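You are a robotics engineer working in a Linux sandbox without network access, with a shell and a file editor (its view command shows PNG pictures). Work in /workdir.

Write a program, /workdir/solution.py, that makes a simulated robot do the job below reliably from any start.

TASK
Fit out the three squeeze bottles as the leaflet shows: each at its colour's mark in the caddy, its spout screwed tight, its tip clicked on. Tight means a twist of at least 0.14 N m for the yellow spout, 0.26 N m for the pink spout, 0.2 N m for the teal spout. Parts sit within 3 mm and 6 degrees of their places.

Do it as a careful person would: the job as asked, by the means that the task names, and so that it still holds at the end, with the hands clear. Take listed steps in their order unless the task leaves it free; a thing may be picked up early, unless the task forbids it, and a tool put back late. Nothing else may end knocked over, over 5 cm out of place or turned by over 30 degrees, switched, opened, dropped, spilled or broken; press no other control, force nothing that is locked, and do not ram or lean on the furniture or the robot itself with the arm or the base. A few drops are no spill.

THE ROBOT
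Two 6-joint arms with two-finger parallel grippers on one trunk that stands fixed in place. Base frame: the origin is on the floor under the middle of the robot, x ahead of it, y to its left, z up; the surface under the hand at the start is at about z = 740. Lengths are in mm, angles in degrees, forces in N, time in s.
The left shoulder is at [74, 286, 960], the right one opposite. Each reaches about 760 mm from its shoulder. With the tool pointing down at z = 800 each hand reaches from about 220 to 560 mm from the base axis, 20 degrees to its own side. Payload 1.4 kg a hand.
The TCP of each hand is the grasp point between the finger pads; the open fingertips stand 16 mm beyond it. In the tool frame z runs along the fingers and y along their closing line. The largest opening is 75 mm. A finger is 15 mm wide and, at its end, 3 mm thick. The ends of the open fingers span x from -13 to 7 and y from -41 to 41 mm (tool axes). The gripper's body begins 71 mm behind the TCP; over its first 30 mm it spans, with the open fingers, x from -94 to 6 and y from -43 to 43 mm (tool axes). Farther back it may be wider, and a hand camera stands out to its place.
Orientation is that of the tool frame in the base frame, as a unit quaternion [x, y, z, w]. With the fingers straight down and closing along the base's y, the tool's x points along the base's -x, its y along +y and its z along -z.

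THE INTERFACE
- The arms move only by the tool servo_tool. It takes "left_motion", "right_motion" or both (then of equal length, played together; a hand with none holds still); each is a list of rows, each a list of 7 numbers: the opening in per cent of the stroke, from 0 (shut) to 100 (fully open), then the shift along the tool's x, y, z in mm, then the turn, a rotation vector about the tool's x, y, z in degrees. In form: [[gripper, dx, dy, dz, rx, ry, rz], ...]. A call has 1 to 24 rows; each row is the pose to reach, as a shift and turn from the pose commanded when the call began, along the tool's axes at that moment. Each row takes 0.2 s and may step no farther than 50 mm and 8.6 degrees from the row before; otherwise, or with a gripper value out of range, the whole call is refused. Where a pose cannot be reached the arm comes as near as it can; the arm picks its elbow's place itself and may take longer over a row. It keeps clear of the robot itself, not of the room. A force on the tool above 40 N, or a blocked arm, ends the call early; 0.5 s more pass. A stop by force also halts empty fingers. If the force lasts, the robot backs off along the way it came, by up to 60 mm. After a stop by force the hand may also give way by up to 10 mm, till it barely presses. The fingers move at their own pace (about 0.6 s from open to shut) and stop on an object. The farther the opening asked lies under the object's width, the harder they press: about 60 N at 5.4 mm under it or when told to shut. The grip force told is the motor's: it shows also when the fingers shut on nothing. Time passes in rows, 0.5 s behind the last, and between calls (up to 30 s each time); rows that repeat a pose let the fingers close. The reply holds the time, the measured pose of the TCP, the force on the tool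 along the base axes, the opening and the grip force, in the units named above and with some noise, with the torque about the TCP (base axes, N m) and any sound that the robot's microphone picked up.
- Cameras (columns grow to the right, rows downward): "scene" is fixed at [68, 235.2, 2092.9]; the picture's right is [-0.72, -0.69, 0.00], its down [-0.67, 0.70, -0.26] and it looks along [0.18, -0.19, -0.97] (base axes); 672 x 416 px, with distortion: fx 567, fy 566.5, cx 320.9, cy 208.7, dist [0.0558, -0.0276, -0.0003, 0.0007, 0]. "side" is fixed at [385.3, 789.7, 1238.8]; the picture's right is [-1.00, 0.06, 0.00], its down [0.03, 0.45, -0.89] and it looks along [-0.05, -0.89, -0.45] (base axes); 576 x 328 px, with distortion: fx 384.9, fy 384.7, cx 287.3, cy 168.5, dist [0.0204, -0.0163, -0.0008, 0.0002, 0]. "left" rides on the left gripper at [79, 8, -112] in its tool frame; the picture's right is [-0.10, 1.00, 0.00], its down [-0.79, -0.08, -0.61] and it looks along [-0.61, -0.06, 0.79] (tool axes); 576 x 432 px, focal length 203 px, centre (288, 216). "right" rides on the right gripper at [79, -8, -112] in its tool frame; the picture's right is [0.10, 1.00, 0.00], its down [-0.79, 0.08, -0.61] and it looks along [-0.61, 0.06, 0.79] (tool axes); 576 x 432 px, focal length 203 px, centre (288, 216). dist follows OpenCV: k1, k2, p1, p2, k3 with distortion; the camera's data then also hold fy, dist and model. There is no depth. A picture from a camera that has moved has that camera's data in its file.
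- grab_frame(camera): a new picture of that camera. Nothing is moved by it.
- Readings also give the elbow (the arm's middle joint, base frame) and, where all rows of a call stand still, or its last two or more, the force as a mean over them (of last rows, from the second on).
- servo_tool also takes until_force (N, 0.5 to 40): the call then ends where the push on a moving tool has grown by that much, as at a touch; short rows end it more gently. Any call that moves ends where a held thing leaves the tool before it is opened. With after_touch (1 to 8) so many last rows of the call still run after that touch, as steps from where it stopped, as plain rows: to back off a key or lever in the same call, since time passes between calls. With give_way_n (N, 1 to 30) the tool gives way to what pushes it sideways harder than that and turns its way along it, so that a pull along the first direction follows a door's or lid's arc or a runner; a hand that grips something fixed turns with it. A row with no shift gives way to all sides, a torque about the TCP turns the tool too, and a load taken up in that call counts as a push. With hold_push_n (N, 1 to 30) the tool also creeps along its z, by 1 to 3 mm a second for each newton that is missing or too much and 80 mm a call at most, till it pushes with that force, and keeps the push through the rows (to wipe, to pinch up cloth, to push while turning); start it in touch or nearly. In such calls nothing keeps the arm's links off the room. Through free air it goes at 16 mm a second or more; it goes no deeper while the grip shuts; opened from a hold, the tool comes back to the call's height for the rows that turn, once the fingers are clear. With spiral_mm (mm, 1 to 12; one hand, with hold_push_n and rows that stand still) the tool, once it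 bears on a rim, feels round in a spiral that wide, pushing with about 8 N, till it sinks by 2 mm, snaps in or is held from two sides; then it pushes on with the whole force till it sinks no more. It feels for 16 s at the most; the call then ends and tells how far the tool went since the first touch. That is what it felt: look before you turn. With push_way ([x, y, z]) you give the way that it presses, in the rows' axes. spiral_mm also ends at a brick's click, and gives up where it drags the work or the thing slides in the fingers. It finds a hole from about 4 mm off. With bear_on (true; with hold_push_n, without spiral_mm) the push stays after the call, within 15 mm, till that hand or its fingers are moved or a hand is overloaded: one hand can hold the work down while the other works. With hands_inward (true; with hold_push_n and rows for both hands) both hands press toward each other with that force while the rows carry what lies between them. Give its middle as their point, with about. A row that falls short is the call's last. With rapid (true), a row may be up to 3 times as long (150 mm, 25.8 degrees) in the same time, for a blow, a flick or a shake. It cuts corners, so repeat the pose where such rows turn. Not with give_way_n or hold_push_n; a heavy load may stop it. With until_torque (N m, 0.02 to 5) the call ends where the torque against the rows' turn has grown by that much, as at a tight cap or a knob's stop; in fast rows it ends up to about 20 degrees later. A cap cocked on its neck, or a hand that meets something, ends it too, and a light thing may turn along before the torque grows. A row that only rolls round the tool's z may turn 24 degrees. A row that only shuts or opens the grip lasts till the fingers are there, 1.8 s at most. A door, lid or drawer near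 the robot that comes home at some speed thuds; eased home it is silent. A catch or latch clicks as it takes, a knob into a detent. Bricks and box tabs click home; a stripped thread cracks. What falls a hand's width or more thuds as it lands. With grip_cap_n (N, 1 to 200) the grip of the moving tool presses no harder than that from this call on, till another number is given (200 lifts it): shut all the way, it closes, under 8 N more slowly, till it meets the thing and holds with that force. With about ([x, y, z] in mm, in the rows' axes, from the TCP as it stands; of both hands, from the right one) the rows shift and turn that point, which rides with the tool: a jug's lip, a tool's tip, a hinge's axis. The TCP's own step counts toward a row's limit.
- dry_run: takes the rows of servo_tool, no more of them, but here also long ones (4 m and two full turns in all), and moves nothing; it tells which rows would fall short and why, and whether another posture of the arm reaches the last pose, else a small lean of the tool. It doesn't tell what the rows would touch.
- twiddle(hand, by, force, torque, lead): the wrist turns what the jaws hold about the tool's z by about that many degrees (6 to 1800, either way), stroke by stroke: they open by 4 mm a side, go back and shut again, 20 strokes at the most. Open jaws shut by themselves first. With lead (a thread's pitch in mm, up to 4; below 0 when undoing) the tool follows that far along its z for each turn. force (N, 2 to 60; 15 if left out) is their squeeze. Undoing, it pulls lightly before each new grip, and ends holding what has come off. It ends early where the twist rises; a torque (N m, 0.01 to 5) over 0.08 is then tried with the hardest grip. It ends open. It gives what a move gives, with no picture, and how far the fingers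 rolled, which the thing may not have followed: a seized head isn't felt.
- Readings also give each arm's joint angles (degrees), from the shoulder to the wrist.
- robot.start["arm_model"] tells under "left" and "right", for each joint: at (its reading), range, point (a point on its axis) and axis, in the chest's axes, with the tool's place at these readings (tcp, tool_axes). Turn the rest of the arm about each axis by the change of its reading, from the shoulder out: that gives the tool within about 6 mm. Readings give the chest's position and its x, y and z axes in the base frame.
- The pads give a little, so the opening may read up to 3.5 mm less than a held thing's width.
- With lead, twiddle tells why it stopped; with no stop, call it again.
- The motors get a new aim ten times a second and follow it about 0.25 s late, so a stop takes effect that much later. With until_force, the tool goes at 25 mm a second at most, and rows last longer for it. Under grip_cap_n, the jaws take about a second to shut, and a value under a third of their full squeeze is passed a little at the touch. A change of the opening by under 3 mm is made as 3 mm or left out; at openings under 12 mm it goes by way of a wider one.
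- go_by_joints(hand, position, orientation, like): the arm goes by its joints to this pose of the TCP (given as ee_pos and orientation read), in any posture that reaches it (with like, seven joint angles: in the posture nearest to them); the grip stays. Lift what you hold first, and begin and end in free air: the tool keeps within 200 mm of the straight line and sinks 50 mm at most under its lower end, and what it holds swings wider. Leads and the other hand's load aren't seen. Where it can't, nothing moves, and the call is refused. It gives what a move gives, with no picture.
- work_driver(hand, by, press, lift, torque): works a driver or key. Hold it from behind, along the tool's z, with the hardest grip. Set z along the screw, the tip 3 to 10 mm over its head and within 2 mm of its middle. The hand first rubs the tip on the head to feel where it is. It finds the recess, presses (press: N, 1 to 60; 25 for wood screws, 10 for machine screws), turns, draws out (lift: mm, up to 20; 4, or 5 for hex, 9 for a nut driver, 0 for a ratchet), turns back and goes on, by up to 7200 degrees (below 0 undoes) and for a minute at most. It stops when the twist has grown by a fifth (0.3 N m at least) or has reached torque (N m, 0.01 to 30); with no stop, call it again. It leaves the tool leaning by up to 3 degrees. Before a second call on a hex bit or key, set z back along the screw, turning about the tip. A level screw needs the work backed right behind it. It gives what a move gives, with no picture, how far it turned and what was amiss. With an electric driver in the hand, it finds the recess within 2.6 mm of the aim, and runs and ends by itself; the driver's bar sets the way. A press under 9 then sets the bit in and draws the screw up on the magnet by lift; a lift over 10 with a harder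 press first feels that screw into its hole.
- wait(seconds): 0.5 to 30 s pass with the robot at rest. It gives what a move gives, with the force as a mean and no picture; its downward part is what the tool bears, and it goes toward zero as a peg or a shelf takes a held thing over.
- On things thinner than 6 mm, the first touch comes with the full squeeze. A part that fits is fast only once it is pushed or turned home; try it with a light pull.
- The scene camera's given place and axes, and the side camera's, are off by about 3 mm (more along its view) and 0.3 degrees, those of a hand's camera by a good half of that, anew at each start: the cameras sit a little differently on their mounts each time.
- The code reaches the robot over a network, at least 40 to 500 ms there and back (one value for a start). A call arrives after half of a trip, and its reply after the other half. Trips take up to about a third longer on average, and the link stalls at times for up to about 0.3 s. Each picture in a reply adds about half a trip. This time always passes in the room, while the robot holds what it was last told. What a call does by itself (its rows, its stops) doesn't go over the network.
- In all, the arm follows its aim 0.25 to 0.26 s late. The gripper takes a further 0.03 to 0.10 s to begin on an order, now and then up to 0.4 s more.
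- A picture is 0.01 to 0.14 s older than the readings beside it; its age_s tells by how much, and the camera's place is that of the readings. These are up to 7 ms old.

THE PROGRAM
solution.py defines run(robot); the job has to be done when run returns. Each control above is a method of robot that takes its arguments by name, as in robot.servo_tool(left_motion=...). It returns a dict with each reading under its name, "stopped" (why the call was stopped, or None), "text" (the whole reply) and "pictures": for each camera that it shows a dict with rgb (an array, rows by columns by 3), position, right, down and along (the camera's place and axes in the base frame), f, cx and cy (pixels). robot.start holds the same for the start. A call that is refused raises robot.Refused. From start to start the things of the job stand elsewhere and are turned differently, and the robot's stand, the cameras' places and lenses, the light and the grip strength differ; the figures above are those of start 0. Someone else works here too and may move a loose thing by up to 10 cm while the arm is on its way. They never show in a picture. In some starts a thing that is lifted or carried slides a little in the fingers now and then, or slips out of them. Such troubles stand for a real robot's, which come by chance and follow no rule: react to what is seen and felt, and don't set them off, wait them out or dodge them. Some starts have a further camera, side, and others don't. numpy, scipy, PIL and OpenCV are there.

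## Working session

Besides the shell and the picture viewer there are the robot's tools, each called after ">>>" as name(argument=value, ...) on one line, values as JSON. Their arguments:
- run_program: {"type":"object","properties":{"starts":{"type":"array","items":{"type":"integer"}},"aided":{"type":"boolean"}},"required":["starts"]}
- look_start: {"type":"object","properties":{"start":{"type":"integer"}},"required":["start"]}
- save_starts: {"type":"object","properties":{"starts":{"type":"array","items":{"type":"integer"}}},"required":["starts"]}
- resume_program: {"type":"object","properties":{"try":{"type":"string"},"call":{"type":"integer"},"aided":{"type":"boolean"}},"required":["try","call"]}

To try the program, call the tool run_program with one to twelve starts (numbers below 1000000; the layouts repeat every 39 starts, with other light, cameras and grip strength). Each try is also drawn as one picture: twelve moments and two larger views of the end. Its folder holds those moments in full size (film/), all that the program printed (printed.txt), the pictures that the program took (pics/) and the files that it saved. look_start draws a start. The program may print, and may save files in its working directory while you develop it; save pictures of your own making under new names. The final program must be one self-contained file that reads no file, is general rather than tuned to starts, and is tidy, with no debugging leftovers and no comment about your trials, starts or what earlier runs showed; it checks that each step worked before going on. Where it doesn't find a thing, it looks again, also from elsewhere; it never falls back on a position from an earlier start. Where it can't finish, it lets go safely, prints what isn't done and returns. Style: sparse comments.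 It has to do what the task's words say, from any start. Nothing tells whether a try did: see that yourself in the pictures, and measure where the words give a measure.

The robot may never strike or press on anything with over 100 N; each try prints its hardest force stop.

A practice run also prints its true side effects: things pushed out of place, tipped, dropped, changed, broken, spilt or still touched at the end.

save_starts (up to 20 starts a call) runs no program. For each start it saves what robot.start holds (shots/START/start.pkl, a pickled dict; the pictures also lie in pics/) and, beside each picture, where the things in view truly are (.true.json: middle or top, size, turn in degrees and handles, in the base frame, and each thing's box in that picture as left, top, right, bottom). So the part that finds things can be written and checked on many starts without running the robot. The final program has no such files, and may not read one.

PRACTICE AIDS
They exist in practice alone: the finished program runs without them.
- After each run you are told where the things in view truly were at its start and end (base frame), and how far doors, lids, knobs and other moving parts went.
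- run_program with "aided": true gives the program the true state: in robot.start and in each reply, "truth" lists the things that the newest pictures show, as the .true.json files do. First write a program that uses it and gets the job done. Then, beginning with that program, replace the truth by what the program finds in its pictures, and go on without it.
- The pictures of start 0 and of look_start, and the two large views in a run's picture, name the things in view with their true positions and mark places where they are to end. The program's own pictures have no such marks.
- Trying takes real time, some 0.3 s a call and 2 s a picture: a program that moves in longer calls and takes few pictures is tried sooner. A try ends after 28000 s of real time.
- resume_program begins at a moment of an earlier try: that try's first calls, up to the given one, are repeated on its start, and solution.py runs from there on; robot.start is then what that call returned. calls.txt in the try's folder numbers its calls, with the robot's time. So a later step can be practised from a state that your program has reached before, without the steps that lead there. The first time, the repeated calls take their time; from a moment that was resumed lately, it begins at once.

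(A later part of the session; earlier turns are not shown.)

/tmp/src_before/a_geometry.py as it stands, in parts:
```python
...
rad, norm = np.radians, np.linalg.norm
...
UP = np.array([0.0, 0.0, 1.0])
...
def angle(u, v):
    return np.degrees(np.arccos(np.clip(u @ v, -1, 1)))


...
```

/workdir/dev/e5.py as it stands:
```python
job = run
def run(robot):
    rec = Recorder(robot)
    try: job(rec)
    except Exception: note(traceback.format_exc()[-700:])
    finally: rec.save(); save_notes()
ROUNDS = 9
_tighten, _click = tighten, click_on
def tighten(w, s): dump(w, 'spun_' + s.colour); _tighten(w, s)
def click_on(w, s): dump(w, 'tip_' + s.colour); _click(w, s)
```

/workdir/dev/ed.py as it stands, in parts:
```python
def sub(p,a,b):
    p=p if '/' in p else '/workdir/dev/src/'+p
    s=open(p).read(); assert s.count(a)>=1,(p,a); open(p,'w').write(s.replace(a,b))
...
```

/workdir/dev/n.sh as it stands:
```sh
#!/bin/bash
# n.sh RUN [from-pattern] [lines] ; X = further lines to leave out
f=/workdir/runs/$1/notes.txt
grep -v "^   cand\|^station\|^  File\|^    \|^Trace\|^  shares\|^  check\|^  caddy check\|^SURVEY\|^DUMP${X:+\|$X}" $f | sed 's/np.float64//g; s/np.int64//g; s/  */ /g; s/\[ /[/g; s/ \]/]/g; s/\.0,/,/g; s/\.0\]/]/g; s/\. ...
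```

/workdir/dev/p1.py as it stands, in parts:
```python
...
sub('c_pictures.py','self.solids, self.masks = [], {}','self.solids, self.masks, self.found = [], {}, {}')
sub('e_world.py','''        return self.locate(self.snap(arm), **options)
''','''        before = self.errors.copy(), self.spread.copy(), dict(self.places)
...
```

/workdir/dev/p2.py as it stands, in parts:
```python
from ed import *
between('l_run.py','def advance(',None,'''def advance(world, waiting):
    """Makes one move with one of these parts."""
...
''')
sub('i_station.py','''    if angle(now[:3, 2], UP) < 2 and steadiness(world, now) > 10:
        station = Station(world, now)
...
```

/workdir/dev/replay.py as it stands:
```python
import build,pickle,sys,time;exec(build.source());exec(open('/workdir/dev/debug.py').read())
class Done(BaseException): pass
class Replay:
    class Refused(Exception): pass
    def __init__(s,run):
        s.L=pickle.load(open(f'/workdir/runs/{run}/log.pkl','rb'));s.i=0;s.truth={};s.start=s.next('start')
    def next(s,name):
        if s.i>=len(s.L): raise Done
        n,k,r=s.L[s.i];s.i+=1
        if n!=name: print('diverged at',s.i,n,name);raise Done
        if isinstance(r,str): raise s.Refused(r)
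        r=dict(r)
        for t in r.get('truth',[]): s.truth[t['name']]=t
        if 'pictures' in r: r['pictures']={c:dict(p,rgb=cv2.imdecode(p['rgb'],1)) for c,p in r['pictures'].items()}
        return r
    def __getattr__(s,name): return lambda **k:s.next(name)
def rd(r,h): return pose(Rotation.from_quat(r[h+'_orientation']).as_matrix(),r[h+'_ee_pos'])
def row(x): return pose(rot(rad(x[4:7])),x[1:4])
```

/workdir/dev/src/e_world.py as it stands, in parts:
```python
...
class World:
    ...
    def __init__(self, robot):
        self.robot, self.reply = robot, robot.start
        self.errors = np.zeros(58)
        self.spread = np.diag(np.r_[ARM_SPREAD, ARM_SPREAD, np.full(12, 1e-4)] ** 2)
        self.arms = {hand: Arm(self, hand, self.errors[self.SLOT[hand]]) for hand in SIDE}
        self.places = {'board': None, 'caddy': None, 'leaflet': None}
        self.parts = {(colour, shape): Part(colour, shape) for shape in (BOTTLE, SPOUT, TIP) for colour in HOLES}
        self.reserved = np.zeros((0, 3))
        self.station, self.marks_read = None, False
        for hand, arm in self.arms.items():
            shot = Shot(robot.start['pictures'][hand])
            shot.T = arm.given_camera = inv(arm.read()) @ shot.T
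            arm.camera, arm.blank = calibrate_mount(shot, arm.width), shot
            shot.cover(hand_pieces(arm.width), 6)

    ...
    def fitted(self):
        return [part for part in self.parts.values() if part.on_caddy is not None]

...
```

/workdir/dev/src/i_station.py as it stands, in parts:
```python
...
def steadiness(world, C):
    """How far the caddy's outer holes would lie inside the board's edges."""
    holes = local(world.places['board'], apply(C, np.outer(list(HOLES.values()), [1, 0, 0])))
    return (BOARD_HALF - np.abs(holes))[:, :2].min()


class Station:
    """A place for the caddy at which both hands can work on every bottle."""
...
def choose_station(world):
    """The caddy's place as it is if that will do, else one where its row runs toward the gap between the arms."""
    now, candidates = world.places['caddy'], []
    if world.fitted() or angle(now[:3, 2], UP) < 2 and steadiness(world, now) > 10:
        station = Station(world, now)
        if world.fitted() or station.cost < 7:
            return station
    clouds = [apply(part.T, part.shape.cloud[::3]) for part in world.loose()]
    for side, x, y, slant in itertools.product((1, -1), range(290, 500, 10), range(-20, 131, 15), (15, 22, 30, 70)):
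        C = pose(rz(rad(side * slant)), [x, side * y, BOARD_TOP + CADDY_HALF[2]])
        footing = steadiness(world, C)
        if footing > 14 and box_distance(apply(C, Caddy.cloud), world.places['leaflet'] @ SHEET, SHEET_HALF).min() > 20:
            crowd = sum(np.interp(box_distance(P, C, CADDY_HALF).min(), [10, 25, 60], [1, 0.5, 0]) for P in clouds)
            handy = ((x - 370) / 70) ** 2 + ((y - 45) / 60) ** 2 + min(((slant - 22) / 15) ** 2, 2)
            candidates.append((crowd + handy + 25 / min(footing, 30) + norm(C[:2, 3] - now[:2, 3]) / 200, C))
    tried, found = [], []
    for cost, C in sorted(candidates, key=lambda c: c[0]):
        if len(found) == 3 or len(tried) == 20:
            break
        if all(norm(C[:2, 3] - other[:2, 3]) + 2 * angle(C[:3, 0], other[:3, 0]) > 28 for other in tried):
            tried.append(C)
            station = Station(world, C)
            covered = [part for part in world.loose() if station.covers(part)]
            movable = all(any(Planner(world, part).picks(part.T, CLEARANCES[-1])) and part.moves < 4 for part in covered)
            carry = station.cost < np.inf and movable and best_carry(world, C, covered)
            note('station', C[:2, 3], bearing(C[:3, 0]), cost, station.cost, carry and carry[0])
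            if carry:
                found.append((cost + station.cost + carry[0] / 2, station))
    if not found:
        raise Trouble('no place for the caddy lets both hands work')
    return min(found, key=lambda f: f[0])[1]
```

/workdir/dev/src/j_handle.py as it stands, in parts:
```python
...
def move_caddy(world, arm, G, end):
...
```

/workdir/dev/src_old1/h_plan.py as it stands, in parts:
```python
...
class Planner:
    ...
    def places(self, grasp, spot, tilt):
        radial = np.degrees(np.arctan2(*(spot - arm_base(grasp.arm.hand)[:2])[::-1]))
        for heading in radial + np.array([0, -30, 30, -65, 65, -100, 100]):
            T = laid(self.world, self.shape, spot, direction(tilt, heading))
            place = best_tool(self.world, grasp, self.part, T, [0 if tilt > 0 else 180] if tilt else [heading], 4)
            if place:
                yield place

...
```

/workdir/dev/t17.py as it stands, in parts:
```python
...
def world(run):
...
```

```bash
cd /workdir/dev; cat > p3.py <<'E'
from ed import *
sub('i_station.py','''    now, candidates = world.places['caddy'], []
    if world.fitted() or angle(now[:3, 2], UP) < 2 and steadiness(world, now) > 10:
        station = Station(world, now)
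        if world.fitted() or station.cost < 7:
            return station
''','''    now, candidates, carries = world.places['caddy'], [], len(world.carried_to)
    if world.fitted() or angle(now[:3, 2], UP) < 2 and steadiness(world, now) > max(12 - 3 * carries, 4):
        station = Station(world, now)
        if world.fitted() or station.cost < 6 + carries:
            return station
''')
sub('i_station.py','''            handy = ((x - 370) / 70) ** 2 + ((y - 45) / 60) ** 2 + min(((slant - 22) / 15) ** 2, 2)
''','''            handy = ((x - 370) / 70) ** 2 + ((y - 45) / 60) ** 2 + min(((slant - 22) / 15) ** 2, 2)
            handy += sum(norm(C - other) < 1 for other in world.carried_to)
''')
sub('i_station.py','found.append((cost + station.cost + carry[0] / 2, station))','found.append((cost + 1.5 * station.cost + carry[0] / 2, station))')
sub('e_world.py',"self.station, self.marks_read = None, False\n        for hand","self.station, self.carried_to, self.marks_read = None, [], False\n        for hand")
sub('l_run.py','''        if carry:
            move_caddy(world, *carry[1:])
''','''        if carry:
            move_caddy(world, *carry[1:])
            world.carried_to.append(station.C)
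''')
E
python p3.py && python build.py debug.py e5.py && (timeout 500 python fake.py 1 34 14 16 17 18 19 20 > /tmp/f1.txt 2>&1 & timeout 500 python fake.py 1 22 23 26 27 28 29 36 > /tmp/f2.txt 2>&1; wait; cat /tmp/f1.txt /tmp/f2.txt | cut -c1-260)
```

```text
2797 lines
34 ok cpu 31 rows 5301 pics 158 (array([490, -39, 767]), -15, np.float64(4.6)) ps pt yt tt pbL20 ybL20 tbL40 psR-8 ysR-64 tsR-72 ptR-56 ytR-56 ttR-56 []
14 ok cpu 25 rows 5006 pics 147 (array([419,  40, 767]), -150, np.float64(4.0)) yt tt pbL-40 ybL0 tbL-10 psR-64 ysR-64 tsR-64 ptL-64 ytR-56 ttR-64 []
16 ok cpu 41 rows 5355 pics 151 (array([430,  -9, 767]), 158, np.float64(4.4)) pbL10 ybL20 tbL0 ps psR8 ysR-64 ts tsR8 pt ptR-56 ytR16 ttL-72 []
17 ok cpu 37 rows 5277 pics 157 (array([380,  70, 767]), -158, np.float64(3.7)) pt ps yt tt pbL0 ybL0 tbL-20 psL0 ysR-64 tsR-80 ptR-64 ytL0 ttL0 []
18 ok cpu 28 rows 5279 pics 157 (array([450, -69, 767]), -15, np.float64(4.1)) pt tt pbL20 ybL10 tbL30 psR-72 ysR-64 ts tsR-64 ptR-56 yt ytR-56 ttR-56 []
19 ok cpu 35 rows 5497 pics 162 (array([419,  40, 767]), -150, np.float64(4.0)) yt pb pbL0 ybL-50 tbL-10 ps psL8 ys ysL8 tsR-72 ptL-56 ytR-56 tt ttR-56 []
20 ok cpu 29 rows 5235 pics 153 (array([410, -24, 767]), -22, np.float64(4.4)) pt tt pbL10 ybL10 tbL20 psR-64 ys ysR0 tsR-64 ptR-56 ytL-56 ttL-56 []
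22 ok cpu 40 rows 5450 pics 158 (array([370,  39, 767]), -158, np.float64(3.7)) pt yt tt pb pbL-40 ybL0 tbL-20 psL-72 ysR-64 tsR-64 ptR-64 ytR-56 ttR-56 []
23 ok cpu 27 rows 5320 pics 156 (array([400,  69, 767]), -158, np.float64(3.6)) tt pb pbL0 ybL0 tbL-10 psL-64 ys ysL-8 tsR-72 pt ptL-56 ytL8 ttR-56 []
26 ok cpu 35 rows 5870 pics 169 (array([450, -24, 767]), -15, np.float64(4.0)) pt pbL10 ybL10 tbL30 ps psR8 ys ysR8 ts tsR16 ptR-56 yt ytR-56 tt ttR-56 []
27 ok cpu 38 rows 5811 pics 162 (array([380,  25, 767]), -158, np.float64(4.1)) yt pb pbL-40 ybL0 tbL-10 ps psL0 ys ysR-8 tsR-64 pt ptR-56 ytL8 ttL-56 []
28 ok cpu 33 rows 5376 pics 152 (array([370, -39, 767]), -22, np.float64(4.0)) pt pbL10 ybL0 tbL20 psR-64 ys ysR0 ts tsR8 ptR-56 ytR0 ttL-72 ['HIT one lookout yellow spout']
29 ok cpu 28 rows 5202 pics 152 (array([409, -54, 767]), -15, np.float64(3.8)) pt yt pbL10 ybL0 tbL60 ps psR0 ysR-64 tsR-64 ptR-56 ytR-56 ttR-80 []
36 ok cpu 27 rows 5316 pics 162 (array([450, -25, 767]), 158, np.float64(4.4)) pt yt tt pbL20 ybL30 tbL0 psL-64 ys ysR-8 ts tsR8 ptR-56 ytL-56 ttR-56 []
```

>>> run_program(starts=[53,55,56,57,58,59,61,62,65,66,67,68], aided=true)

```text
start 53: the program ran to its end; ended at 1533 s after 821 calls; force stops 0; side effects: none; picture: runs/029_start53/film.png
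truly, at the start (base frame, mm): bottle caddy middle [439.0, 71.0, 767.0], turned -88.0 degrees; yellow squeeze bottle middle [425.0, 227.0, 801.0], turned -143.0 degrees; pink squeeze bottle middle [386.0, 402.0, 761.0], turned -178.0 degrees; teal squeeze bottle middle [326.0, 280.0, 801.0], turned 171.0 degrees; yellow spout middle [430.0, -242.0, 752.0], turned -92.0 degrees; yellow tip middle [368.0, 31.0, 755.0], turned -18.0 degrees; pink spout middle [337.0, -95.0, 765.0], turned -65.0 degrees; pink tip middle [348.0, 115.0, 755.0], turned 23.0 degrees; teal spout middle [515.0, -77.0, 755.0], turned -73.0 degrees; teal tip middle [316.0, 63.0, 755.0], turned 84.0 degrees; bottle board middle [404.0, 69.0, 744.0], turned -88.0 degrees; bottle leaflet middle [722.0, -46.0, 873.0], turned -80.0 degrees
truly, at the end (base frame, mm): bottle caddy middle [413.0, 59.0, 767.0], turned -156.0 degrees; yellow squeeze bottle middle [469.0, 84.0, 809.0], turned -168.0 degrees; pink squeeze bottle middle [413.0, 59.0, 809.0], turned 71.0 degrees; teal squeeze bottle middle [357.0, 34.0, 809.0], turned -2.0 degrees; yellow spout middle [469.0, 84.0, 870.0], turned 82.0 degrees; yellow tip middle [469.0, 84.0, 889.0], turned 102.0 degrees; pink spout middle [413.0, 59.0, 870.0], turned 86.0 degrees; pink tip middle [413.0, 59.0, 889.0], turned 106.0 degrees; teal spout middle [357.0, 34.0, 870.0], turned 32.0 degrees; teal tip middle [357.0, 34.0, 889.0], turned -9.0 degrees
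[ WARN:0@103.380] global loadsave.cpp:1063 imwrite_ Unsupported depth image for selected encoder is fallbacked to CV_8U.
All three bottles are fitted out.

start 55: the program ran to its end; ended at 2073 s after 1033 calls; force stops 0; side effects: none; picture: runs/029_start55/film.png
truly, at the start (base frame, mm): bottle caddy middle [473.0, -15.0, 767.0], turned 132.0 degrees; yellow squeeze bottle middle [497.0, 147.0, 801.0], turned -175.0 degrees; pink squeeze bottle middle [521.0, 238.0, 801.0], turned -52.0 degrees; teal squeeze bottle middle [332.0, 201.0, 801.0], turned 18.0 degrees; yellow spout middle [484.0, -259.0, 765.0], turned 166.0 degrees; yellow tip middle [354.0, -63.0, 758.0], turned -92.0 degrees; pink spout middle [400.0, -202.0, 765.0], turned -111.0 degrees; pink tip middle [302.0, 60.0, 749.0], turned 151.0 degrees; teal spout middle [472.0, -157.0, 765.0], turned 62.0 degrees; teal tip middle [319.0, -43.0, 755.0], turned 56.0 degrees; bottle board middle [416.0, 6.0, 744.0], turned -92.0 degrees
truly, at the end (base frame, mm): bottle caddy middle [438.0, -18.0, 767.0], turned 152.0 degrees; yellow squeeze bottle middle [493.0, -47.0, 809.0], turned 131.0 degrees; pink squeeze bottle middle [438.0, -19.0, 809.0], turned -134.0 degrees; teal squeeze bottle middle [383.0, 11.0, 809.0], turned 15.0 degrees; yellow spout middle [493.0, -47.0, 870.0], turned 81.0 degrees; yellow tip middle [493.0, -47.0, 889.0], turned -37.0 degrees; pink spout middle [438.0, -19.0, 870.0], turned 88.0 degrees; pink tip middle [438.0, -19.0, 889.0], turned -173.0 degrees; teal spout middle [383.0, 11.0, 870.0], turned -126.0 degrees; teal tip middle [383.0, 11.0, 889.0], turned 96.0 degrees
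Trouble: the right arm was stopped
Trouble: the teal spout does not go on
[ WARN:0@2099.729] global loadsave.cpp:1063 imwrite_ Unsupported depth image for selected encoder is fallbacked to CV_8U.
All three bottles are fitted out.

start 56: the program ran to its end; ended at 1756 s after 813 calls; force stops 0; side effects: none; picture: runs/029_start56/film.png
truly, at the start (base frame, mm): bottle caddy middle [397.0, 112.0, 767.0], turned -89.0 degrees; yellow squeeze bottle middle [406.0, 266.0, 801.0], turned -32.0 degrees; pink squeeze bottle middle [433.0, 356.0, 801.0], turned -156.0 degrees; teal squeeze bottle middle [313.0, 341.0, 801.0], turned -155.0 degrees; yellow spout middle [532.0, -171.0, 752.0], turned 110.0 degrees; yellow tip middle [303.0, 41.0, 758.0], turned -89.0 degrees; pink spout middle [319.0, -2.0, 765.0], turned 177.0 degrees; pink tip middle [263.0, 138.0, 755.0], turned -65.0 degrees; teal spout middle [385.0, -66.0, 765.0], turned 126.0 degrees; teal tip middle [245.0, 43.0, 749.0], turned -165.0 degrees; bottle board middle [362.0, 111.0, 744.0], turned -89.0 degrees; bottle leaflet middle [683.0, 75.0, 873.0], turned -83.0 degrees
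truly, at the end (base frame, mm): bottle caddy middle [384.0, 91.0, 767.0], turned -166.0 degrees; yellow squeeze bottle middle [443.0, 106.0, 809.0], turned -84.0 degrees; pink squeeze bottle middle [384.0, 91.0, 809.0], turned 132.0 degrees; teal squeeze bottle middle [324.0, 76.0, 809.0], turned 162.0 degrees; yellow spout middle [443.0, 106.0, 870.0], turned -168.0 degrees; yellow tip middle [443.0, 106.0, 889.0], turned -92.0 degrees; pink spout middle [384.0, 91.0, 870.0], turned 82.0 degrees; pink tip middle [384.0, 91.0, 889.0], turned 51.0 degrees; teal spout middle [324.0, 76.0, 870.0], turned -109.0 degrees; teal tip middle [324.0, 76.0, 889.0], turned -129.0 degrees
[ WARN:0@97.346] global loadsave.cpp:1063 imwrite_ Unsupported depth image for selected encoder is fallbacked to CV_8U.
Trouble: no free way for the right arm
Trouble: no free way for the right arm
Trouble: no free way for the left arm
Trouble: no free way for the right arm
All three bottles are fitted out.

start 57: the program ran to its end; ended at 1600 s after 717 calls; force stops 0; side effects: none; picture: runs/029_start57/film.png
truly, at the start (base frame, mm): bottle caddy middle [500.0, -40.0, 767.0], turned -90.0 degrees; yellow squeeze bottle middle [497.0, 148.0, 801.0], turned 160.0 degrees; pink squeeze bottle middle [487.0, 219.0, 801.0], turned -179.0 degrees; teal squeeze bottle middle [412.0, 191.0, 801.0], turned 102.0 degrees; yellow spout middle [474.0, -380.0, 752.0], turned -127.0 degrees; yellow tip middle [343.0, -128.0, 746.0], turned -134.0 degrees; pink spout middle [451.0, -238.0, 765.0], turned 156.0 degrees; pink tip middle [434.0, 40.0, 755.0], turned -116.0 degrees; teal spout middle [542.0, -239.0, 765.0], turned 158.0 degrees; teal tip middle [432.0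, -14.0, 755.0], turned 24.0 degrees; bottle board middle [465.0, -40.0, 744.0], turned -90.0 degrees
truly, at the end (base frame, mm): bottle caddy middle [456.0, -82.0, 767.0], turned -26.0 degrees; yellow squeeze bottle middle [401.0, -55.0, 809.0], turned 130.0 degrees; pink squeeze bottle middle [456.0, -82.0, 809.0], turned 117.0 degrees; teal squeeze bottle middle [511.0, -109.0, 809.0], turned -4.0 degrees; yellow spout middle [401.0, -55.0, 870.0], turned -95.0 degrees; yellow tip middle [401.0, -55.0, 889.0], turned 84.0 degrees; pink spout middle [456.0, -82.0, 870.0], turned 70.0 degrees; pink tip middle [456.0, -82.0, 889.0], turned -59.0 degrees; teal spout middle [511.0, -109.0, 870.0], turned 91.0 degrees; teal tip middle [511.0, -109.0, 889.0], turned -80.0 degrees
[ WARN:0@105.057] global loadsave.cpp:1063 imwrite_ Unsupported depth image for selected encoder is fallbacked to CV_8U.
All three bottles are fitted out.

start 58: the program ran to its end; ended at 1593 s after 834 calls; force stops 0; side effects: none; picture: runs/029_start58/film.png
truly, at the start (base frame, mm): bottle caddy middle [450.0, 60.0, 767.0], turned -90.0 degrees; yellow squeeze bottle middle [597.0, 242.0, 761.0], turned 90.0 degrees; pink squeeze bottle middle [403.0, 403.0, 761.0], turned -178.0 degrees; teal squeeze bottle middle [323.0, 295.0, 801.0], turned 136.0 degrees; yellow spout middle [401.0, -226.0, 756.0], turned 169.0 degrees; yellow tip middle [321.0, 20.0, 755.0], turned 14.0 degrees; pink spout middle [355.0, -135.0, 765.0], turned 15.0 degrees; pink tip middle [328.0, 129.0, 755.0], turned -65.0 degrees; teal spout middle [508.0, -78.0, 765.0], turned -4.0 degrees; teal tip middle [352.0, 80.0, 755.0], turned -78.0 degrees; bottle board middle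 [415.0, 60.0, 744.0], turned -90.0 degrees; bottle leaflet middle [691.0, -56.0, 873.0], turned -95.0 degrees
truly, at the end (base frame, mm): bottle caddy middle [396.0, 20.0, 767.0], turned -151.0 degrees; yellow squeeze bottle middle [449.0, 50.0, 809.0], turned 23.0 degrees; pink squeeze bottle middle [395.0, 20.0, 809.0], turned 58.0 degrees; teal squeeze bottle middle [341.0, -10.0, 809.0], turned -42.0 degrees; yellow spout middle [449.0, 50.0, 870.0], turned 54.0 degrees; yellow tip middle [449.0, 50.0, 889.0], turned 71.0 degrees; pink spout middle [395.0, 20.0, 870.0], turned 34.0 degrees; pink tip middle [395.0, 20.0, 889.0], turned 161.0 degrees; teal spout middle [341.0, -10.0, 870.0], turned 69.0 degrees; teal tip middle [341.0, -10.0, 889.0], turned -35.0 degrees
[ WARN:0@102.443] global loadsave.cpp:1063 imwrite_ Unsupported depth image for selected encoder is fallbacked to CV_8U.
Trouble: the pink spout is not where it was
All three bottles are fitted out.

start 59: the program ran to its end; ended at 1546 s after 875 calls; force stops 0; side effects: none; picture: runs/029_start59/film.png
truly, at the start (base frame, mm): bottle caddy middle [450.0, -40.0, 767.0], turned -90.0 degrees; yellow squeeze bottle middle [498.0, 103.0, 801.0], turned 28.0 degrees; pink squeeze bottle middle [474.0, 178.0, 801.0], turned 104.0 degrees; teal squeeze bottle middle [397.0, 147.0, 801.0], turned 74.0 degrees; yellow spout middle [446.0, -359.0, 752.0], turned -152.0 degrees; yellow tip middle [330.0, -99.0, 755.0], turned 0.0 degrees; pink spout middle [326.0, -189.0, 765.0], turned 134.0 degrees; pink tip middle [303.0, -5.0, 746.0], turned 100.0 degrees; teal spout middle [462.0, -173.0, 765.0], turned 180.0 degrees; teal tip middle [353.0, -19.0, 755.0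], turned 30.0 degrees; bottle board middle [415.0, -40.0, 744.0], turned -90.0 degrees; bottle leaflet middle [666.0, -164.0, 873.0], turned -91.0 degrees
truly, at the end (base frame, mm): bottle caddy middle [410.0, -29.0, 767.0], turned -27.0 degrees; yellow squeeze bottle middle [354.0, -1.0, 809.0], turned 5.0 degrees; pink squeeze bottle middle [410.0, -29.0, 809.0], turned 27.0 degrees; teal squeeze bottle middle [465.0, -58.0, 809.0], turned 13.0 degrees; yellow spout middle [354.0, -1.0, 870.0], turned -148.0 degrees; yellow tip middle [354.0, -1.0, 889.0], turned 93.0 degrees; pink spout middle [410.0, -29.0, 870.0], turned 68.0 degrees; pink tip middle [410.0, -29.0, 889.0], turned -103.0 degrees; teal spout middle [465.0, -58.0, 870.0], turned 51.0 degrees; teal tip middle [465.0, -58.0, 889.0], turned -93.0 degrees
[ WARN:0@69.438] global loadsave.cpp:1063 imwrite_ Unsupported depth image for selected encoder is fallbacked to CV_8U.
All three bottles are fitted out.

start 61: the program ran to its end; ended at 1773 s after 965 calls; force stops 0; side effects: none; picture: runs/029_start61/film.png
truly, at the start (base frame, mm): bottle caddy middle [397.0, 53.0, 767.0], turned -90.0 degrees; yellow squeeze bottle middle [408.0, 218.0, 801.0], turned -90.0 degrees; pink squeeze bottle middle [518.0, 298.0, 761.0], turned -83.0 degrees; teal squeeze bottle middle [362.0, 294.0, 801.0], turned -63.0 degrees; yellow spout middle [474.0, -235.0, 752.0], turned 99.0 degrees; yellow tip middle [288.0, 4.0, 755.0], turned -57.0 degrees; pink spout middle [298.0, -103.0, 765.0], turned 23.0 degrees; pink tip middle [273.0, 82.0, 755.0], turned 13.0 degrees; teal spout middle [449.0, -119.0, 765.0], turned -83.0 degrees; teal tip middle [339.0, 48.0, 755.0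], turned -4.0 degrees; bottle board middle [362.0, 54.0, 744.0], turned -90.0 degrees; bottle leaflet middle [676.0, 32.0, 873.0], turned -75.0 degrees
truly, at the end (base frame, mm): bottle caddy middle [396.0, 62.0, 767.0], turned -148.0 degrees; yellow squeeze bottle middle [448.0, 95.0, 809.0], turned -100.0 degrees; pink squeeze bottle middle [397.0, 62.0, 809.0], turned -149.0 degrees; teal squeeze bottle middle [343.0, 29.0, 809.0], turned -150.0 degrees; yellow spout middle [448.0, 95.0, 870.0], turned 105.0 degrees; yellow tip middle [448.0, 95.0, 889.0], turned -100.0 degrees; pink spout middle [397.0, 62.0, 870.0], turned 64.0 degrees; pink tip middle [397.0, 62.0, 889.0], turned 155.0 degrees; teal spout middle [343.0, 29.0, 870.0], turned 82.0 degrees; teal tip middle [343.0, 29.0, 889.0], turned 103.0 degrees
[ WARN:0@137.208] global loadsave.cpp:1063 imwrite_ Unsupported depth image for selected encoder is fallbacked to CV_8U.
Trouble: the left arm was stopped
All three bottles are fitted out.

start 62: the program ran to its end; ended at 1947 s after 972 calls; force stops 0; side effects: none; picture: runs/029_start62/film.png
truly, at the start (base frame, mm): bottle caddy middle [450.0, 60.0, 767.0], turned -90.0 degrees; yellow squeeze bottle middle [513.0, 229.0, 801.0], turned 177.0 degrees; pink squeeze bottle middle [574.0, 294.0, 761.0], turned -94.0 degrees; teal squeeze bottle middle [347.0, 325.0, 801.0], turned 23.0 degrees; yellow spout middle [440.0, -185.0, 765.0], turned -84.0 degrees; yellow tip middle [355.0, -10.0, 758.0], turned -90.0 degrees; pink spout middle [373.0, -155.0, 765.0], turned 107.0 degrees; pink tip middle [376.0, 182.0, 755.0], turned -73.0 degrees; teal spout middle [555.0, -127.0, 751.0], turned 16.0 degrees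; teal tip middle [387.0, 31.0, 755.0], turned 17.0 degrees; bottle board middle [415.0, 60.0, 744.0], turned -90.0 degrees; bottle leaflet middle [710.0, 148.0, 873.0], turned -97.0 degrees
truly, at the end (base frame, mm): bottle caddy middle [412.0, 42.0, 767.0], turned -158.0 degrees; yellow squeeze bottle middle [469.0, 66.0, 809.0], turned 134.0 degrees; pink squeeze bottle middle [412.0, 43.0, 809.0], turned 116.0 degrees; teal squeeze bottle middle [354.0, 19.0, 809.0], turned -125.0 degrees; yellow spout middle [469.0, 66.0, 870.0], turned 74.0 degrees; yellow tip middle [469.0, 66.0, 889.0], turned -53.0 degrees; pink spout middle [412.0, 43.0, 870.0], turned 83.0 degrees; pink tip middle [412.0, 43.0, 889.0], turned 105.0 degrees; teal spout middle [354.0, 19.0, 870.0], turned -68.0 degrees; teal tip middle [354.0, 19.0, 889.0], turned 87.0 degrees
[ WARN:0@101.120] global loadsave.cpp:1063 imwrite_ Unsupported depth image for selected encoder is fallbacked to CV_8U.
Trouble: the yellow tip is not where it was
Trouble: the grip missed the teal spout
Trouble: the right arm was stopped
All three bottles are fitted out.

start 65: the program ran to its end; ended at 1541 s after 767 calls; force stops 0; side effects: none; picture: runs/029_start65/film.png
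truly, at the start (base frame, mm): bottle caddy middle [491.0, -27.0, 767.0], turned -4.0 degrees; yellow squeeze bottle middle [527.0, 111.0, 801.0], turned -82.0 degrees; pink squeeze bottle middle [450.0, 197.0, 801.0], turned 78.0 degrees; teal squeeze bottle middle [367.0, 148.0, 801.0], turned -136.0 degrees; yellow spout middle [454.0, -300.0, 765.0], turned 105.0 degrees; yellow tip middle [421.0, -115.0, 755.0], turned 32.0 degrees; pink spout middle [389.0, -186.0, 765.0], turned -67.0 degrees; pink tip middle [408.0, 63.0, 755.0], turned 62.0 degrees; teal spout middle [473.0, -208.0, 765.0], turned -129.0 degrees; teal tip middle [298.0, -89.0, 746.0], turned -177.0 degrees; bottle board middle [458.0, -37.0, 744.0], turned -92.0 degrees
truly, at the end (base frame, mm): bottle caddy middle [456.0, -47.0, 767.0], turned -23.0 degrees; yellow squeeze bottle middle [398.0, -22.0, 809.0], turned -95.0 degrees; pink squeeze bottle middle [455.0, -47.0, 809.0], turned 108.0 degrees; teal squeeze bottle middle [513.0, -70.0, 809.0], turned 150.0 degrees; yellow spout middle [398.0, -22.0, 870.0], turned 80.0 degrees; yellow tip middle [398.0, -22.0, 889.0], turned 138.0 degrees; pink spout middle [455.0, -47.0, 870.0], turned 67.0 degrees; pink tip middle [455.0, -47.0, 889.0], turned -116.0 degrees; teal spout middle [513.0, -70.0, 870.0], turned 56.0 degrees; teal tip middle [513.0, -70.0, 889.0], turned -39.0 degrees
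[ WARN:0@1307.119] global loadsave.cpp:1063 imwrite_ Unsupported depth image for selected encoder is fallbacked to CV_8U.
All three bottles are fitted out.

start 66: the program ran to its end; ended at 2350 s after 1071 calls; force stops 0; side effects: none; picture: runs/029_start66/film.png
truly, at the start (base frame, mm): bottle caddy middle [401.0, 62.0, 767.0], turned -91.0 degrees; yellow squeeze bottle middle [438.0, 211.0, 801.0], turned 58.0 degrees; pink squeeze bottle middle [410.0, 405.0, 761.0], turned -177.0 degrees; teal squeeze bottle middle [313.0, 278.0, 801.0], turned 19.0 degrees; yellow spout middle [444.0, -215.0, 765.0], turned -5.0 degrees; yellow tip middle [305.0, -7.0, 758.0], turned -91.0 degrees; pink spout middle [362.0, -152.0, 765.0], turned -11.0 degrees; pink tip middle [328.0, 154.0, 755.0], turned 64.0 degrees; teal spout middle [479.0, -154.0, 752.0], turned 54.0 degrees; teal tip middle [280.0, 86.0, 755.0], turned 73.0 degrees; bottle board middle [366.0, 62.0, 744.0], turned -91.0 degrees; bottle leaflet middle [618.0, -29.0, 873.0], turned -91.0 degrees
truly, at the end (base frame, mm): bottle caddy middle [374.0, 23.0, 767.0], turned -156.0 degrees; yellow squeeze bottle middle [431.0, 48.0, 809.0], turned 18.0 degrees; pink squeeze bottle middle [375.0, 23.0, 809.0], turned 79.0 degrees; teal squeeze bottle middle [317.0, -2.0, 809.0], turned -154.0 degrees; yellow spout middle [431.0, 48.0, 870.0], turned -128.0 degrees; yellow tip middle [431.0, 48.0, 889.0], turned -37.0 degrees; pink spout middle [375.0, 23.0, 870.0], turned -75.0 degrees; pink tip middle [375.0, 23.0, 889.0], turned 42.0 degrees; teal spout middle [317.0, -2.0, 870.0], turned 117.0 degrees; teal tip middle [317.0, -2.0, 889.0], turned -166.0 degrees
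[ WARN:0@97.246] global loadsave.cpp:1063 imwrite_ Unsupported depth image for selected encoder is fallbacked to CV_8U.
Trouble: the yellow tip is not where it was
Trouble: no way to take the teal tip
Trouble: no way to take the teal tip
All three bottles are fitted out.

start 67: the program ran to its end; ended at 678 s after 336 calls; force stops 0; side effects: none; picture: runs/029_start67/film.png
truly, at the start (base frame, mm): bottle caddy middle [400.0, -90.0, 767.0], turned -90.0 degrees; yellow squeeze bottle middle [430.0, 70.0, 801.0], turned -159.0 degrees; pink squeeze bottle middle [399.0, 172.0, 801.0], turned 113.0 degrees; teal squeeze bottle middle [273.0, 137.0, 801.0], turned 129.0 degrees; yellow spout middle [478.0, -353.0, 756.0], turned 67.0 degrees; yellow tip middle [305.0, -160.0, 758.0], turned -90.0 degrees; pink spout middle [315.0, -221.0, 765.0], turned 170.0 degrees; pink tip middle [344.0, -4.0, 755.0], turned 2.0 degrees; teal spout middle [371.0, -302.0, 765.0], turned 47.0 degrees; teal tip middle [321.0, -119.0, 755.0], turned -20.0 degrees; bottle board middle [365.0, -90.0, 744.0], turned -90.0 degrees; bottle leaflet middle [645.0, -85.0, 873.0], turned -77.0 degrees
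truly, at the end (base frame, mm): bottle caddy middle [369.0, -93.0, 767.0], turned -21.0 degrees; yellow squeeze bottle middle [500.0, 20.0, 761.0], turned -157.0 degrees; pink squeeze bottle middle [369.0, -92.0, 809.0], turned 84.0 degrees; teal squeeze bottle middle [426.0, -115.0, 809.0], turned -173.0 degrees; yellow spout middle [478.0, -353.0, 756.0], turned 67.0 degrees; yellow tip middle [305.0, -160.0, 758.0], turned -90.0 degrees; pink spout middle [315.0, -219.0, 765.0], turned 80.0 degrees; pink tip middle [345.0, -7.0, 755.0], turned -77.0 degrees; teal spout middle [372.0, -304.0, 765.0], turned -42.0 degrees; teal tip middle [394.0, -425.0, 746.0], turned -119.0 degrees
[ WARN:0@109.804] global loadsave.cpp:1063 imwrite_ Unsupported depth image for selected encoder is fallbacked to CV_8U.
Trouble: the left arm was stopped
Trouble: no way to take the yellow bottle
Trouble: no way to take the yellow bottle
Trouble: no way to take the yellow bottle
Trouble: no way to take the yellow bottle
Trouble: no way to take the yellow bottle
Trouble: no way to take the yellow bottle
Trouble: no way to take the yellow bottle
Trouble: no way to take the yellow bottle
Not done: pink bottle, yellow bottle, teal bottle, pink spout, yellow spout, teal spout, pink tip, yellow tip, teal tip

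start 68: the program ran to its end; ended at 1952 s after 1073 calls; force stops 0; side effects: none; picture: runs/029_start68/film.png
truly, at the start (base frame, mm): bottle caddy middle [485.0, 14.0, 767.0], turned 62.0 degrees; yellow squeeze bottle middle [410.0, 161.0, 801.0], turned -2.0 degrees; pink squeeze bottle middle [518.0, 191.0, 801.0], turned 159.0 degrees; teal squeeze bottle middle [377.0, 348.0, 761.0], turned 178.0 degrees; yellow spout middle [504.0, -233.0, 765.0], turned -1.0 degrees; yellow tip middle [371.0, -31.0, 755.0], turned -62.0 degrees; pink spout middle [362.0, -189.0, 765.0], turned -102.0 degrees; pink tip middle [307.0, 111.0, 746.0], turned 42.0 degrees; teal spout middle [457.0, -167.0, 765.0], turned 6.0 degrees; teal tip middle [348.0, 38.0, 755.0], turned 79.0 degrees; bottle board middle [417.0, 8.0, 744.0], turned -91.0 degrees; bottle leaflet middle [726.0, -89.0, 873.0], turned -94.0 degrees
truly, at the end (base frame, mm): bottle caddy middle [416.0, 27.0, 767.0], turned 27.0 degrees; yellow squeeze bottle middle [360.0, -1.0, 809.0], turned -78.0 degrees; pink squeeze bottle middle [416.0, 28.0, 809.0], turned 106.0 degrees; teal squeeze bottle middle [471.0, 56.0, 809.0], turned -25.0 degrees; yellow spout middle [360.0, -1.0, 870.0], turned 67.0 degrees; yellow tip middle [360.0, -1.0, 889.0], turned -81.0 degrees; pink spout middle [416.0, 28.0, 870.0], turned 77.0 degrees; pink tip middle [416.0, 28.0, 889.0], turned 97.0 degrees; teal spout middle [471.0, 56.0, 870.0], turned -101.0 degrees; teal tip middle [471.0, 56.0, 889.0], turned 114.0 degrees
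[ WARN:0@74.914] global loadsave.cpp:1063 imwrite_ Unsupported depth image for selected encoder is fallbacked to CV_8U.
Trouble: the yellow bottle is not where it was
Trouble: the teal spout does not go on
All three bottles are fitted out.
```

```bash
cd /workdir/dev; python t50.py 029 200 2>&1 | head -90
```

```text
start55 the right arm was stopped call 227 pass_through < STOPPED stopped in row 14 (right hand): the held thing left the tool; the commanded pose is now the measured one [] 
start55 the teal spout does not go on call 473 carry_out < pulled [-3.9 -3.8] true [381.0, 10.0, 809.0] y24 t0 true [379.0, 8.0, 891.0] y38 t1 ERR [1 0 0] tilt 0/1
start56 no free way for the right arm call 612 view < NO WAY [ 40.7 19.5 7.1 -54.4 -15.6 -25.4] [ 63.5 41.9 -0.2 -42. 1.8 30.6] 
start56 no free way for the right arm call 636 view < NO WAY [-40.1 -0.4 -0.5 -9.9 -0. 0.1] [ 63.7 42. -0. -42. 1.9 30.5] 
start56 no free way for the left arm call 664 close_in < NO WAY [40.5 -0.8 0.2 -9.9 -0.3 -0.4] [-56.4 31.8 19. -48.3 -1. -30.8] 
start56 no free way for the right arm call 689 close_in < NO WAY [-39.9 -0.4 -0.7 -9.5 -0.1 0.1] [ 62.9 37.6 7.4 -51.9 6.1 34.8] 
start58 the pink spout is not where it was call 199 sight < loose pink spout 0.06 0.03 0.00 [ 2.8 0.4 -0.1] 3.13 ERR [ 79 -45   0] tilt 89/90
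start61 the left arm was stopped call 112 pass_through < STOPPED stopped in row 6 (left hand): the held thing left the tool; the commanded pose is now the measured one [] 
start61 yellow tip < loose yellow tip 0.48 0.95 0.83 [0.3 0. 0. ] 4.02 
start62 the yellow tip is not where it was call 30 sight < loose yellow tip 0.19 0.73 0.76 [-0.7 -0.3 0. ] 0.01 ERR [0 0 0] tilt 0/0
start62 the grip missed the teal spout call 501 spin_on < fitted teal spout 0.06 0.03 [1.7 0.1 0. ] ERR [ 146 -256 -109] tilt 0/23
start62 the right arm was stopped call 576 line < STOPPED None ['row 2 (row 2: the arm would meet the other arm; short by 1.0 mm and 4.0 degrees)'] 
start66 the yellow tip is not where it was call 49 set_down < loose yellow tip 0.16 0.51 0.33 [-7.1 4.5 -0. ] 0.00 ERR [-9 12 -3] tilt 0/88
start66 teal tip < loose teal tip 0.60 0.94 0.84 [ 1.6 2.7 -7.6] 0.70 
start66 no way to take the teal tip call 857 work < left yellow tip 0.91 true [431.0, 47.0, 890.0] y-38 t0 ERR [-4 -5 16] tilt 90/88
start66 no way to take the teal tip call 881 work < SURVEY [] pink bottle: 0.79 [-0.4 -1.1 0. ] t0/0 | yellow bottle: 0.63 [ 0.9 -0.7 0. ] t0/0 | teal bottle: 0.64 [-1.3 -0.4 -0. ] t0/0 | pink spout: 0.78 [-1.2 -2.1 -0.5] t0/0 | yellow spout: 0.71 [-1. ERR [-4 -5 16] tilt 90/88
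start67 the left arm was stopped call 115 pass_through < STOPPED stopped in row 7 (left hand): the held thing left the tool; the commanded pose is now the measured one [] 
start67 no way to take the yellow bottle call 174 work < left teal bottle 0.79 true [426.0, -115.0, 809.0] y-173 t0 ERR [-1  0  0] tilt 89/90
start67 no way to take the yellow bottle call 197 work < SURVEY [] pink bottle: 0.73 [-0.2 -0.5 0. ] t0/0 | yellow bottle: 0.74 [0.7 0.1 0.3] t90/90 | teal bottle: 0.66 [-0.8 0.7 0. ] t0/0 | pink spout: 0.73 [-0.6 0.2 -0.3] t90/90 | yellow spout: 0.69 [ 0.6 ERR [-1  0  0] tilt 89/90
start67 no way to take the yellow bottle call 220 work < SURVEY [] pink bottle: 0.73 [-0.4 -0.5 0. ] t0/0 | yellow bottle: 0.74 [0.7 0.1 0.2] t90/90 | teal bottle: 0.66 [-0.9 0.8 0. ] t0/0 | pink spout: 0.73 [-0.6 0.2 -0.4] t90/90 | yellow spout: 0.69 [ 0.7 ERR [-1  0  0] tilt 89/90
start67 no way to take the yellow bottle call 243 work < SURVEY [] pink bottle: 0.73 [-0.3 -0.5 0. ] t0/0 | yellow bottle: 0.74 [0.7 0. 0.3] t90/90 | teal bottle: 0.66 [-0.8 0.8 0. ] t0/0 | pink spout: 0.73 [-0.7 0.2 -0.4] t90/90 | yellow spout: 0.69 [ 0.6  ERR [-1  0  0] tilt 89/90
start67 no way to take the yellow bottle call 266 work < SURVEY [] pink bottle: 0.73 [-0.4 -0.6 0. ] t0/0 | yellow bottle: 0.74 [0.7 0.1 0.2] t90/90 | teal bottle: 0.66 [-0.9 0.8 0. ] t0/0 | pink spout: 0.73 [-0.6 0.1 -0.5] t90/90 | yellow spout: 0.69 [ 0.5 ERR [-1  0  0] tilt 89/90
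start67 no way to take the yellow bottle call 289 work < SURVEY [] pink bottle: 0.73 [-0.4 -0.6 0. ] t0/0 | yellow bottle: 0.74 [0.6 0.1 0.3] t90/90 | teal bottle: 0.66 [-0.9 0.7 0. ] t0/0 | pink spout: 0.73 [-0.8 0.1 -0.4] t90/90 | yellow spout: 0.69 [ 0.7 ERR [-1  0  0] tilt 89/90
start67 no way to take the yellow bottle call 312 work < SURVEY [] pink bottle: 0.73 [-0.4 -0.5 0. ] t0/0 | yellow bottle: 0.74 [0.6 0.2 0.3] t90/90 | teal bottle: 0.66 [-0.9 0.8 0. ] t0/0 | pink spout: 0.73 [-0.7 0.1 -0.4] t90/90 | yellow spout: 0.69 [ 0.5 ERR [-1  0  0] tilt 89/90
start67 no way to take the yellow bottle call 335 work < SURVEY [] pink bottle: 0.73 [-0.4 -0.5 0. ] t0/0 | yellow bottle: 0.74 [0.6 0.1 0.2] t90/90 | teal bottle: 0.66 [-0.9 0.8 0. ] t0/0 | pink spout: 0.73 [-0.6 0.1 -0.4] t90/90 | yellow spout: 0.69 [ 0.7 ERR [-1  0  0] tilt 89/90
start68 the yellow bottle is not where it was call 169 sight < loose yellow bottle 0.39 0.29 0.33 [ 0.1 -0.3 -0. ] 0.03 ERR [0 0 0] tilt 0/0
start68 the teal spout does not go on call 555 carry_out < pulled [-2.1 -3.3] true [469.0, 49.0, 809.0] y8 t0 true [470.0, 50.0, 887.0] y76 t1 ERR [ 1 -1 -1] tilt 2/1
```

```bash
cd /workdir/dev; ./n.sh 029_start67 "MOVE yellow bottle\|MOVE ybottle" 40; python t43.py 029_start67 "yellow squeeze bottle" | tail -20; cat t43.py t44.py t56.py t57.py
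```

```text
MOVE ybottle last left 10 [0 0 4] [433 60 819] l10 > [310 -78 827] l10 cost 1.37 call 102 true [430, 70, 801] y-159 t0
loose ybottle 0.53 0.91 0.86 [0.5 -0.7 -0.3] 0.03
loose ybottle 0.52 0.93 0.88 [-0.3 0.2 0] 0.03
loose ybottle 0.56 0.94 0.91 [0.2 -0 0.1] 0.03
gripped ybottle 0.76 42.10 26.4
held ybottle 0.99 0.99 [-2.2 0 -1.5] [-0.3 -1.3 0]
STOPPED stopped in row 7 (left hand): the held thing left the tool; the commanded pose is now the measured one []
TROUBLE the left arm was stopped call 115 pass_through
MOVE tbottle last right 0 [0 0 4] [279 130 819] l0 > [426 -126 827] l0 cost 1.81 call 143 true [273, 137, 801] y129 t0
loose tbottle 0.33 0.82 0.71 [-0.1 -0.1 -0.4] 0.20
loose tbottle 0.44 0.84 0.70 [0.2 -0 0.1] 0.07
loose tbottle 0.42 0.84 0.82 [0.1 -0 0.1] 0.05
gripped tbottle 0.54 41.80 25.6
held tbottle 0.85 0.85 [-0.4 -0.1 -0.4] [-0.2 -0.4 -0]
held tbottle 0.86 0.86 [-0.2 -0 -0.1] [-0.3 0.1 -0]
 off 5.31 1.33 0.58
held tbottle 0.86 0.86 [0.1 -0 0.1] [-0.2 0.2 -0]
 off 1.81 2.28 0.50
 dipped -0.18 [0.2 -1.1]
put tbottle slant 0 left -0.18 [0.2 -1.1] true [425, -116, 810] y-173 t2 true [372, -304, 765] y-42 t90
fitted tbottle 0.45 0.79 [-0.6 0.6 0]
left tbottle 0.79 true [426, -115, 809] y-173 t0
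TROUBLE no way to take the ybottle call 174 work
TROUBLE no way to take the ybottle call 197 work
TROUBLE no way to take the ybottle call 220 work
TROUBLE no way to take the ybottle call 243 work
TROUBLE no way to take the ybottle call 266 work
TROUBLE no way to take the ybottle call 289 work
TROUBLE no way to take the ybottle call 312 work
TROUBLE no way to take the ybottle call 335 work
0 0.0 ([430.0, 70.0, 801.0], -159.0, 0)
113 237.2 ([431.0, 70.0, 827.0], -158.0, 0)
115 240.5 ([500.0, 20.0, 761.0], -157.0, 90)
import pickle,sys,numpy as np
log=pickle.load(open('/workdir/runs/%s/log.pkl'%sys.argv[1],'rb'))
name=sys.argv[2]; last=None
for i,(n,k,r) in enumerate(log):
    if isinstance(r,str): print(i,'REFUSED',r[:80]); continue
    if r.get('heard'): print(i,n,'heard',r['heard'],r['time_s'])
    for t in r.get('truth',[]):
        if t['name']==name:
            c=(t['centre'],t['yaw'],t['tilt'])
            if last is None or np.linalg.norm(np.subtract(c[0],last[0]))>4 or abs(c[1]-last[1])>15: print(i,r.get('time_s'),c); last=c
import pickle,sys,numpy as np
np.set_printoptions(precision=0,suppress=True)
log=pickle.load(open('/workdir/runs/%s/log.pkl'%sys.argv[1],'rb'))
for i in range(int(sys.argv[2]),int(sys.argv[3])):
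    n,k,r=log[i]
    if isinstance(r,str): continue
    t=[t for t in r.get('truth',[]) if t['name']==sys.argv[4]]
    print(i,n,[ (kk,len(v)) if isinstance(v,list) else v for kk,v in k.items()],r.get('time_s'),r.get('left_ee_pos'),r.get('right_ee_pos'),t and (t[0]['centre'],t[0]['yaw'],t[0]['tilt']))
from sv import *
L=pickle.load(open(f'/workdir/runs/{sys.argv[1]}/log.pkl','rb'));a,b=int(sys.argv[2]),int(sys.argv[3]);h=sys.argv[4]
aim=rd(L[0][2],h)
for i,(n,k,r) in enumerate(L):
    if isinstance(r,str) or i>b: continue
    if n=='go_by_joints' and k['hand']==h: aim=pose(Rotation.from_quat(k['orientation']).as_matrix(),k['position'])
    if h+'_motion' in k:
        aim=aim@row(np.array(k[h+'_motion'][-1]))
        if i>=a:
            f=lambda T:' '.join('%6.1f'%x for x in np.degrees(ik(h,T))[:4]) if ik(h,T) is not None else 'None'
            print(i,len(k[h+'_motion']),'aim',f(aim),'| is',f(rd(r,h)),'|',aim[:3,3].round().astype(int),rd(r,h)[:3,3].round().astype(int),r[h+'_wrist_force'])
from sv import *
# believed against true places of a part and the caddy, at each picture
run_,a,b,name=sys.argv[1],int(sys.argv[2]),int(sys.argv[3]),sys.argv[4]
L=pickle.load(open(f'/workdir/runs/{run_}/log.pkl','rb'));bd=next(t for t in L[0][2]['truth'] if t['name']=='bottle board');tr={}
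for i,(n,k,r) in enumerate(L[:b]):
    if isinstance(r,str): continue
    tr.update({t['name']:t for t in r.get('truth',[])})
    if i<a or n!='grab_frame': continue
    st=r['_state'];B=st['places']['board'];G=pose(rz(rad(bd['yaw'])),bd['centre']);G=G if G[:3,0]@B[:3,0]>0 else G@pose(rz(np.pi),[0,0,0]);G=G@inv(B)
    T=st['parts'].get(name);t=tr[name.replace('bottle','squeeze bottle')];C=G@st['places']['caddy'];c=tr['bottle caddy']
    print(i,k['camera'][0],'part err',T is not None and (apply(G@T,UP*globals()[name.split()[1].upper()].length/2)-t['centre']).round(1),'tilt %.1f/%d'%(angle(T[:3,2],UP) if T is not None else -1,t['tilt']),'caddy err',(C[:3,3]-c['centre']).round(1),'yaw %.1f'%((bearing(C[:3,0])-c['yaw']+90)%180-90),'tilt %.1f'%angle(C[:3,2],UP))
```

```bash
cd /workdir/dev; ls ../runs/029_start67 ../runs/029_start67/pics | head -40; cat sv.py | head -30; cat cv.py
```

```text
../runs/029_start67:
bottle.pkl
calls.txt
film
film.png
log.pkl
notes.txt
pics
printed.txt
snap77.png
snap83.png
solution.py

../runs/029_start67/pics:
000_left.json
000_left.png
000_right.json
000_right.png
000_scene.json
000_scene.png
000_side.json
000_side.png
002_left.json
002_left.png
003_right.json
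003_right.png
007_left.json
007_left.png
010_left.json
010_left.png
012_left.json
012_left.png
015_left.json
015_left.png
017_left.json
017_left.png
021_right.json
021_right.png
024_right.json
024_right.png
"""helpers to rebuild shots from a log"""
from replay import *
def rebuild(L,i,name):
    c=L[i][1]['camera'];p=L[i][2]['pictures'][c];s=Shot(dict(p,rgb=cv2.imdecode(p['rgb'],1)));st=L[i][2]['_state'];s.T=st['shot']
    parts={n:Part(n.split()[0],globals()[n.split()[1].upper()]) for n in st['parts']}
    for n,q in parts.items(): q.T=st['parts'][n]
    s.solids=[(q,q.T) for q in parts.values()]; o='left' if c=='right' else 'right'
    s.cover([apply(st['tools'][c],P) for P in hand_pieces(L[i][2].get(c+'_gripper_width') or width(L,i,c))],2)
    low,high=hand_boxes(width(L,i,o)); s.boxes=[('hand',st['tools'][o]@np.diag([1,sd,1,1]),low-1,high+1) for sd in (1,-1)]
    s.boxes.append(('caddy',st['places']['caddy'],-CADDY_HALF[None],CADDY_HALF[None]))
    return s,parts,st
def width(L,i,h):
    while isinstance(L[i][2],str) or h+'_gripper_width' not in L[i][2]: i-=1
    return L[i][2][h+'_gripper_width']
def tile(s,items,centre,h=40,N=400):
    u,v=s.project(centre);k=N/(2*h)
    im=cv2.resize(cv2.getRectSubPix(s.rgb,(2*h,2*h),(float(u),float(v))),(N,N),interpolation=cv2.INTER_CUBIC)[...,::-1].clip(0,255).astype(np.uint8).copy()
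    for part,T in items:
        P,n,col=outline(s,part.shape,T);seen=in_view(s,part,P,n)
        for q,ok in zip((s.project(P)-[u,v])*k+N/2-.5,seen): cv2.circle(im,tuple(q.round().astype(int)),1,(0,255,0) if ok else (255,0,0),-1)
    return im
"""caddy views: cv.py RUN:call ..."""
from sv import *
ims=[]
for a in sys.argv[1:]:
    run,i=a.split(':');i=int(i);L=pickle.load(open(f'/workdir/runs/{run}/log.pkl','rb'))
    s,parts,st=rebuild(L,i,'');C=st['places']['caddy'];P=apply(C,World.LANDMARKS['caddy'][0][0]);P=P[s.sees(P,but=('caddy',),rim=3)];uv=s.project(P)
    c=(uv.max(0)+uv.min(0))/2;h=int(max(np.ptp(uv,axis=0).max()/2+20,50));k=330/(2*h)
    im=cv2.resize((cv2.getRectSubPix(s.rgb,(2*h,2*h),tuple(map(float,c)))[...,::-1]*1.3).clip(0,255).astype(np.uint8),(330,330),interpolation=cv2.INTER_CUBIC)
    for q in (uv-c)*k+164.5: cv2.circle(im,tuple(q.round().astype(int)),1,(0,255,0),-1)
    cv2.putText(im,a,(3,14),0,.5,(0,255,255));ims.append(im)
while len(ims)%4: ims.append(0*ims[0])
cv2.imwrite('/workdir/v1.png',np.vstack([np.hstack(ims[i:i+4]) for i in range(0,len(ims),4)]))
```

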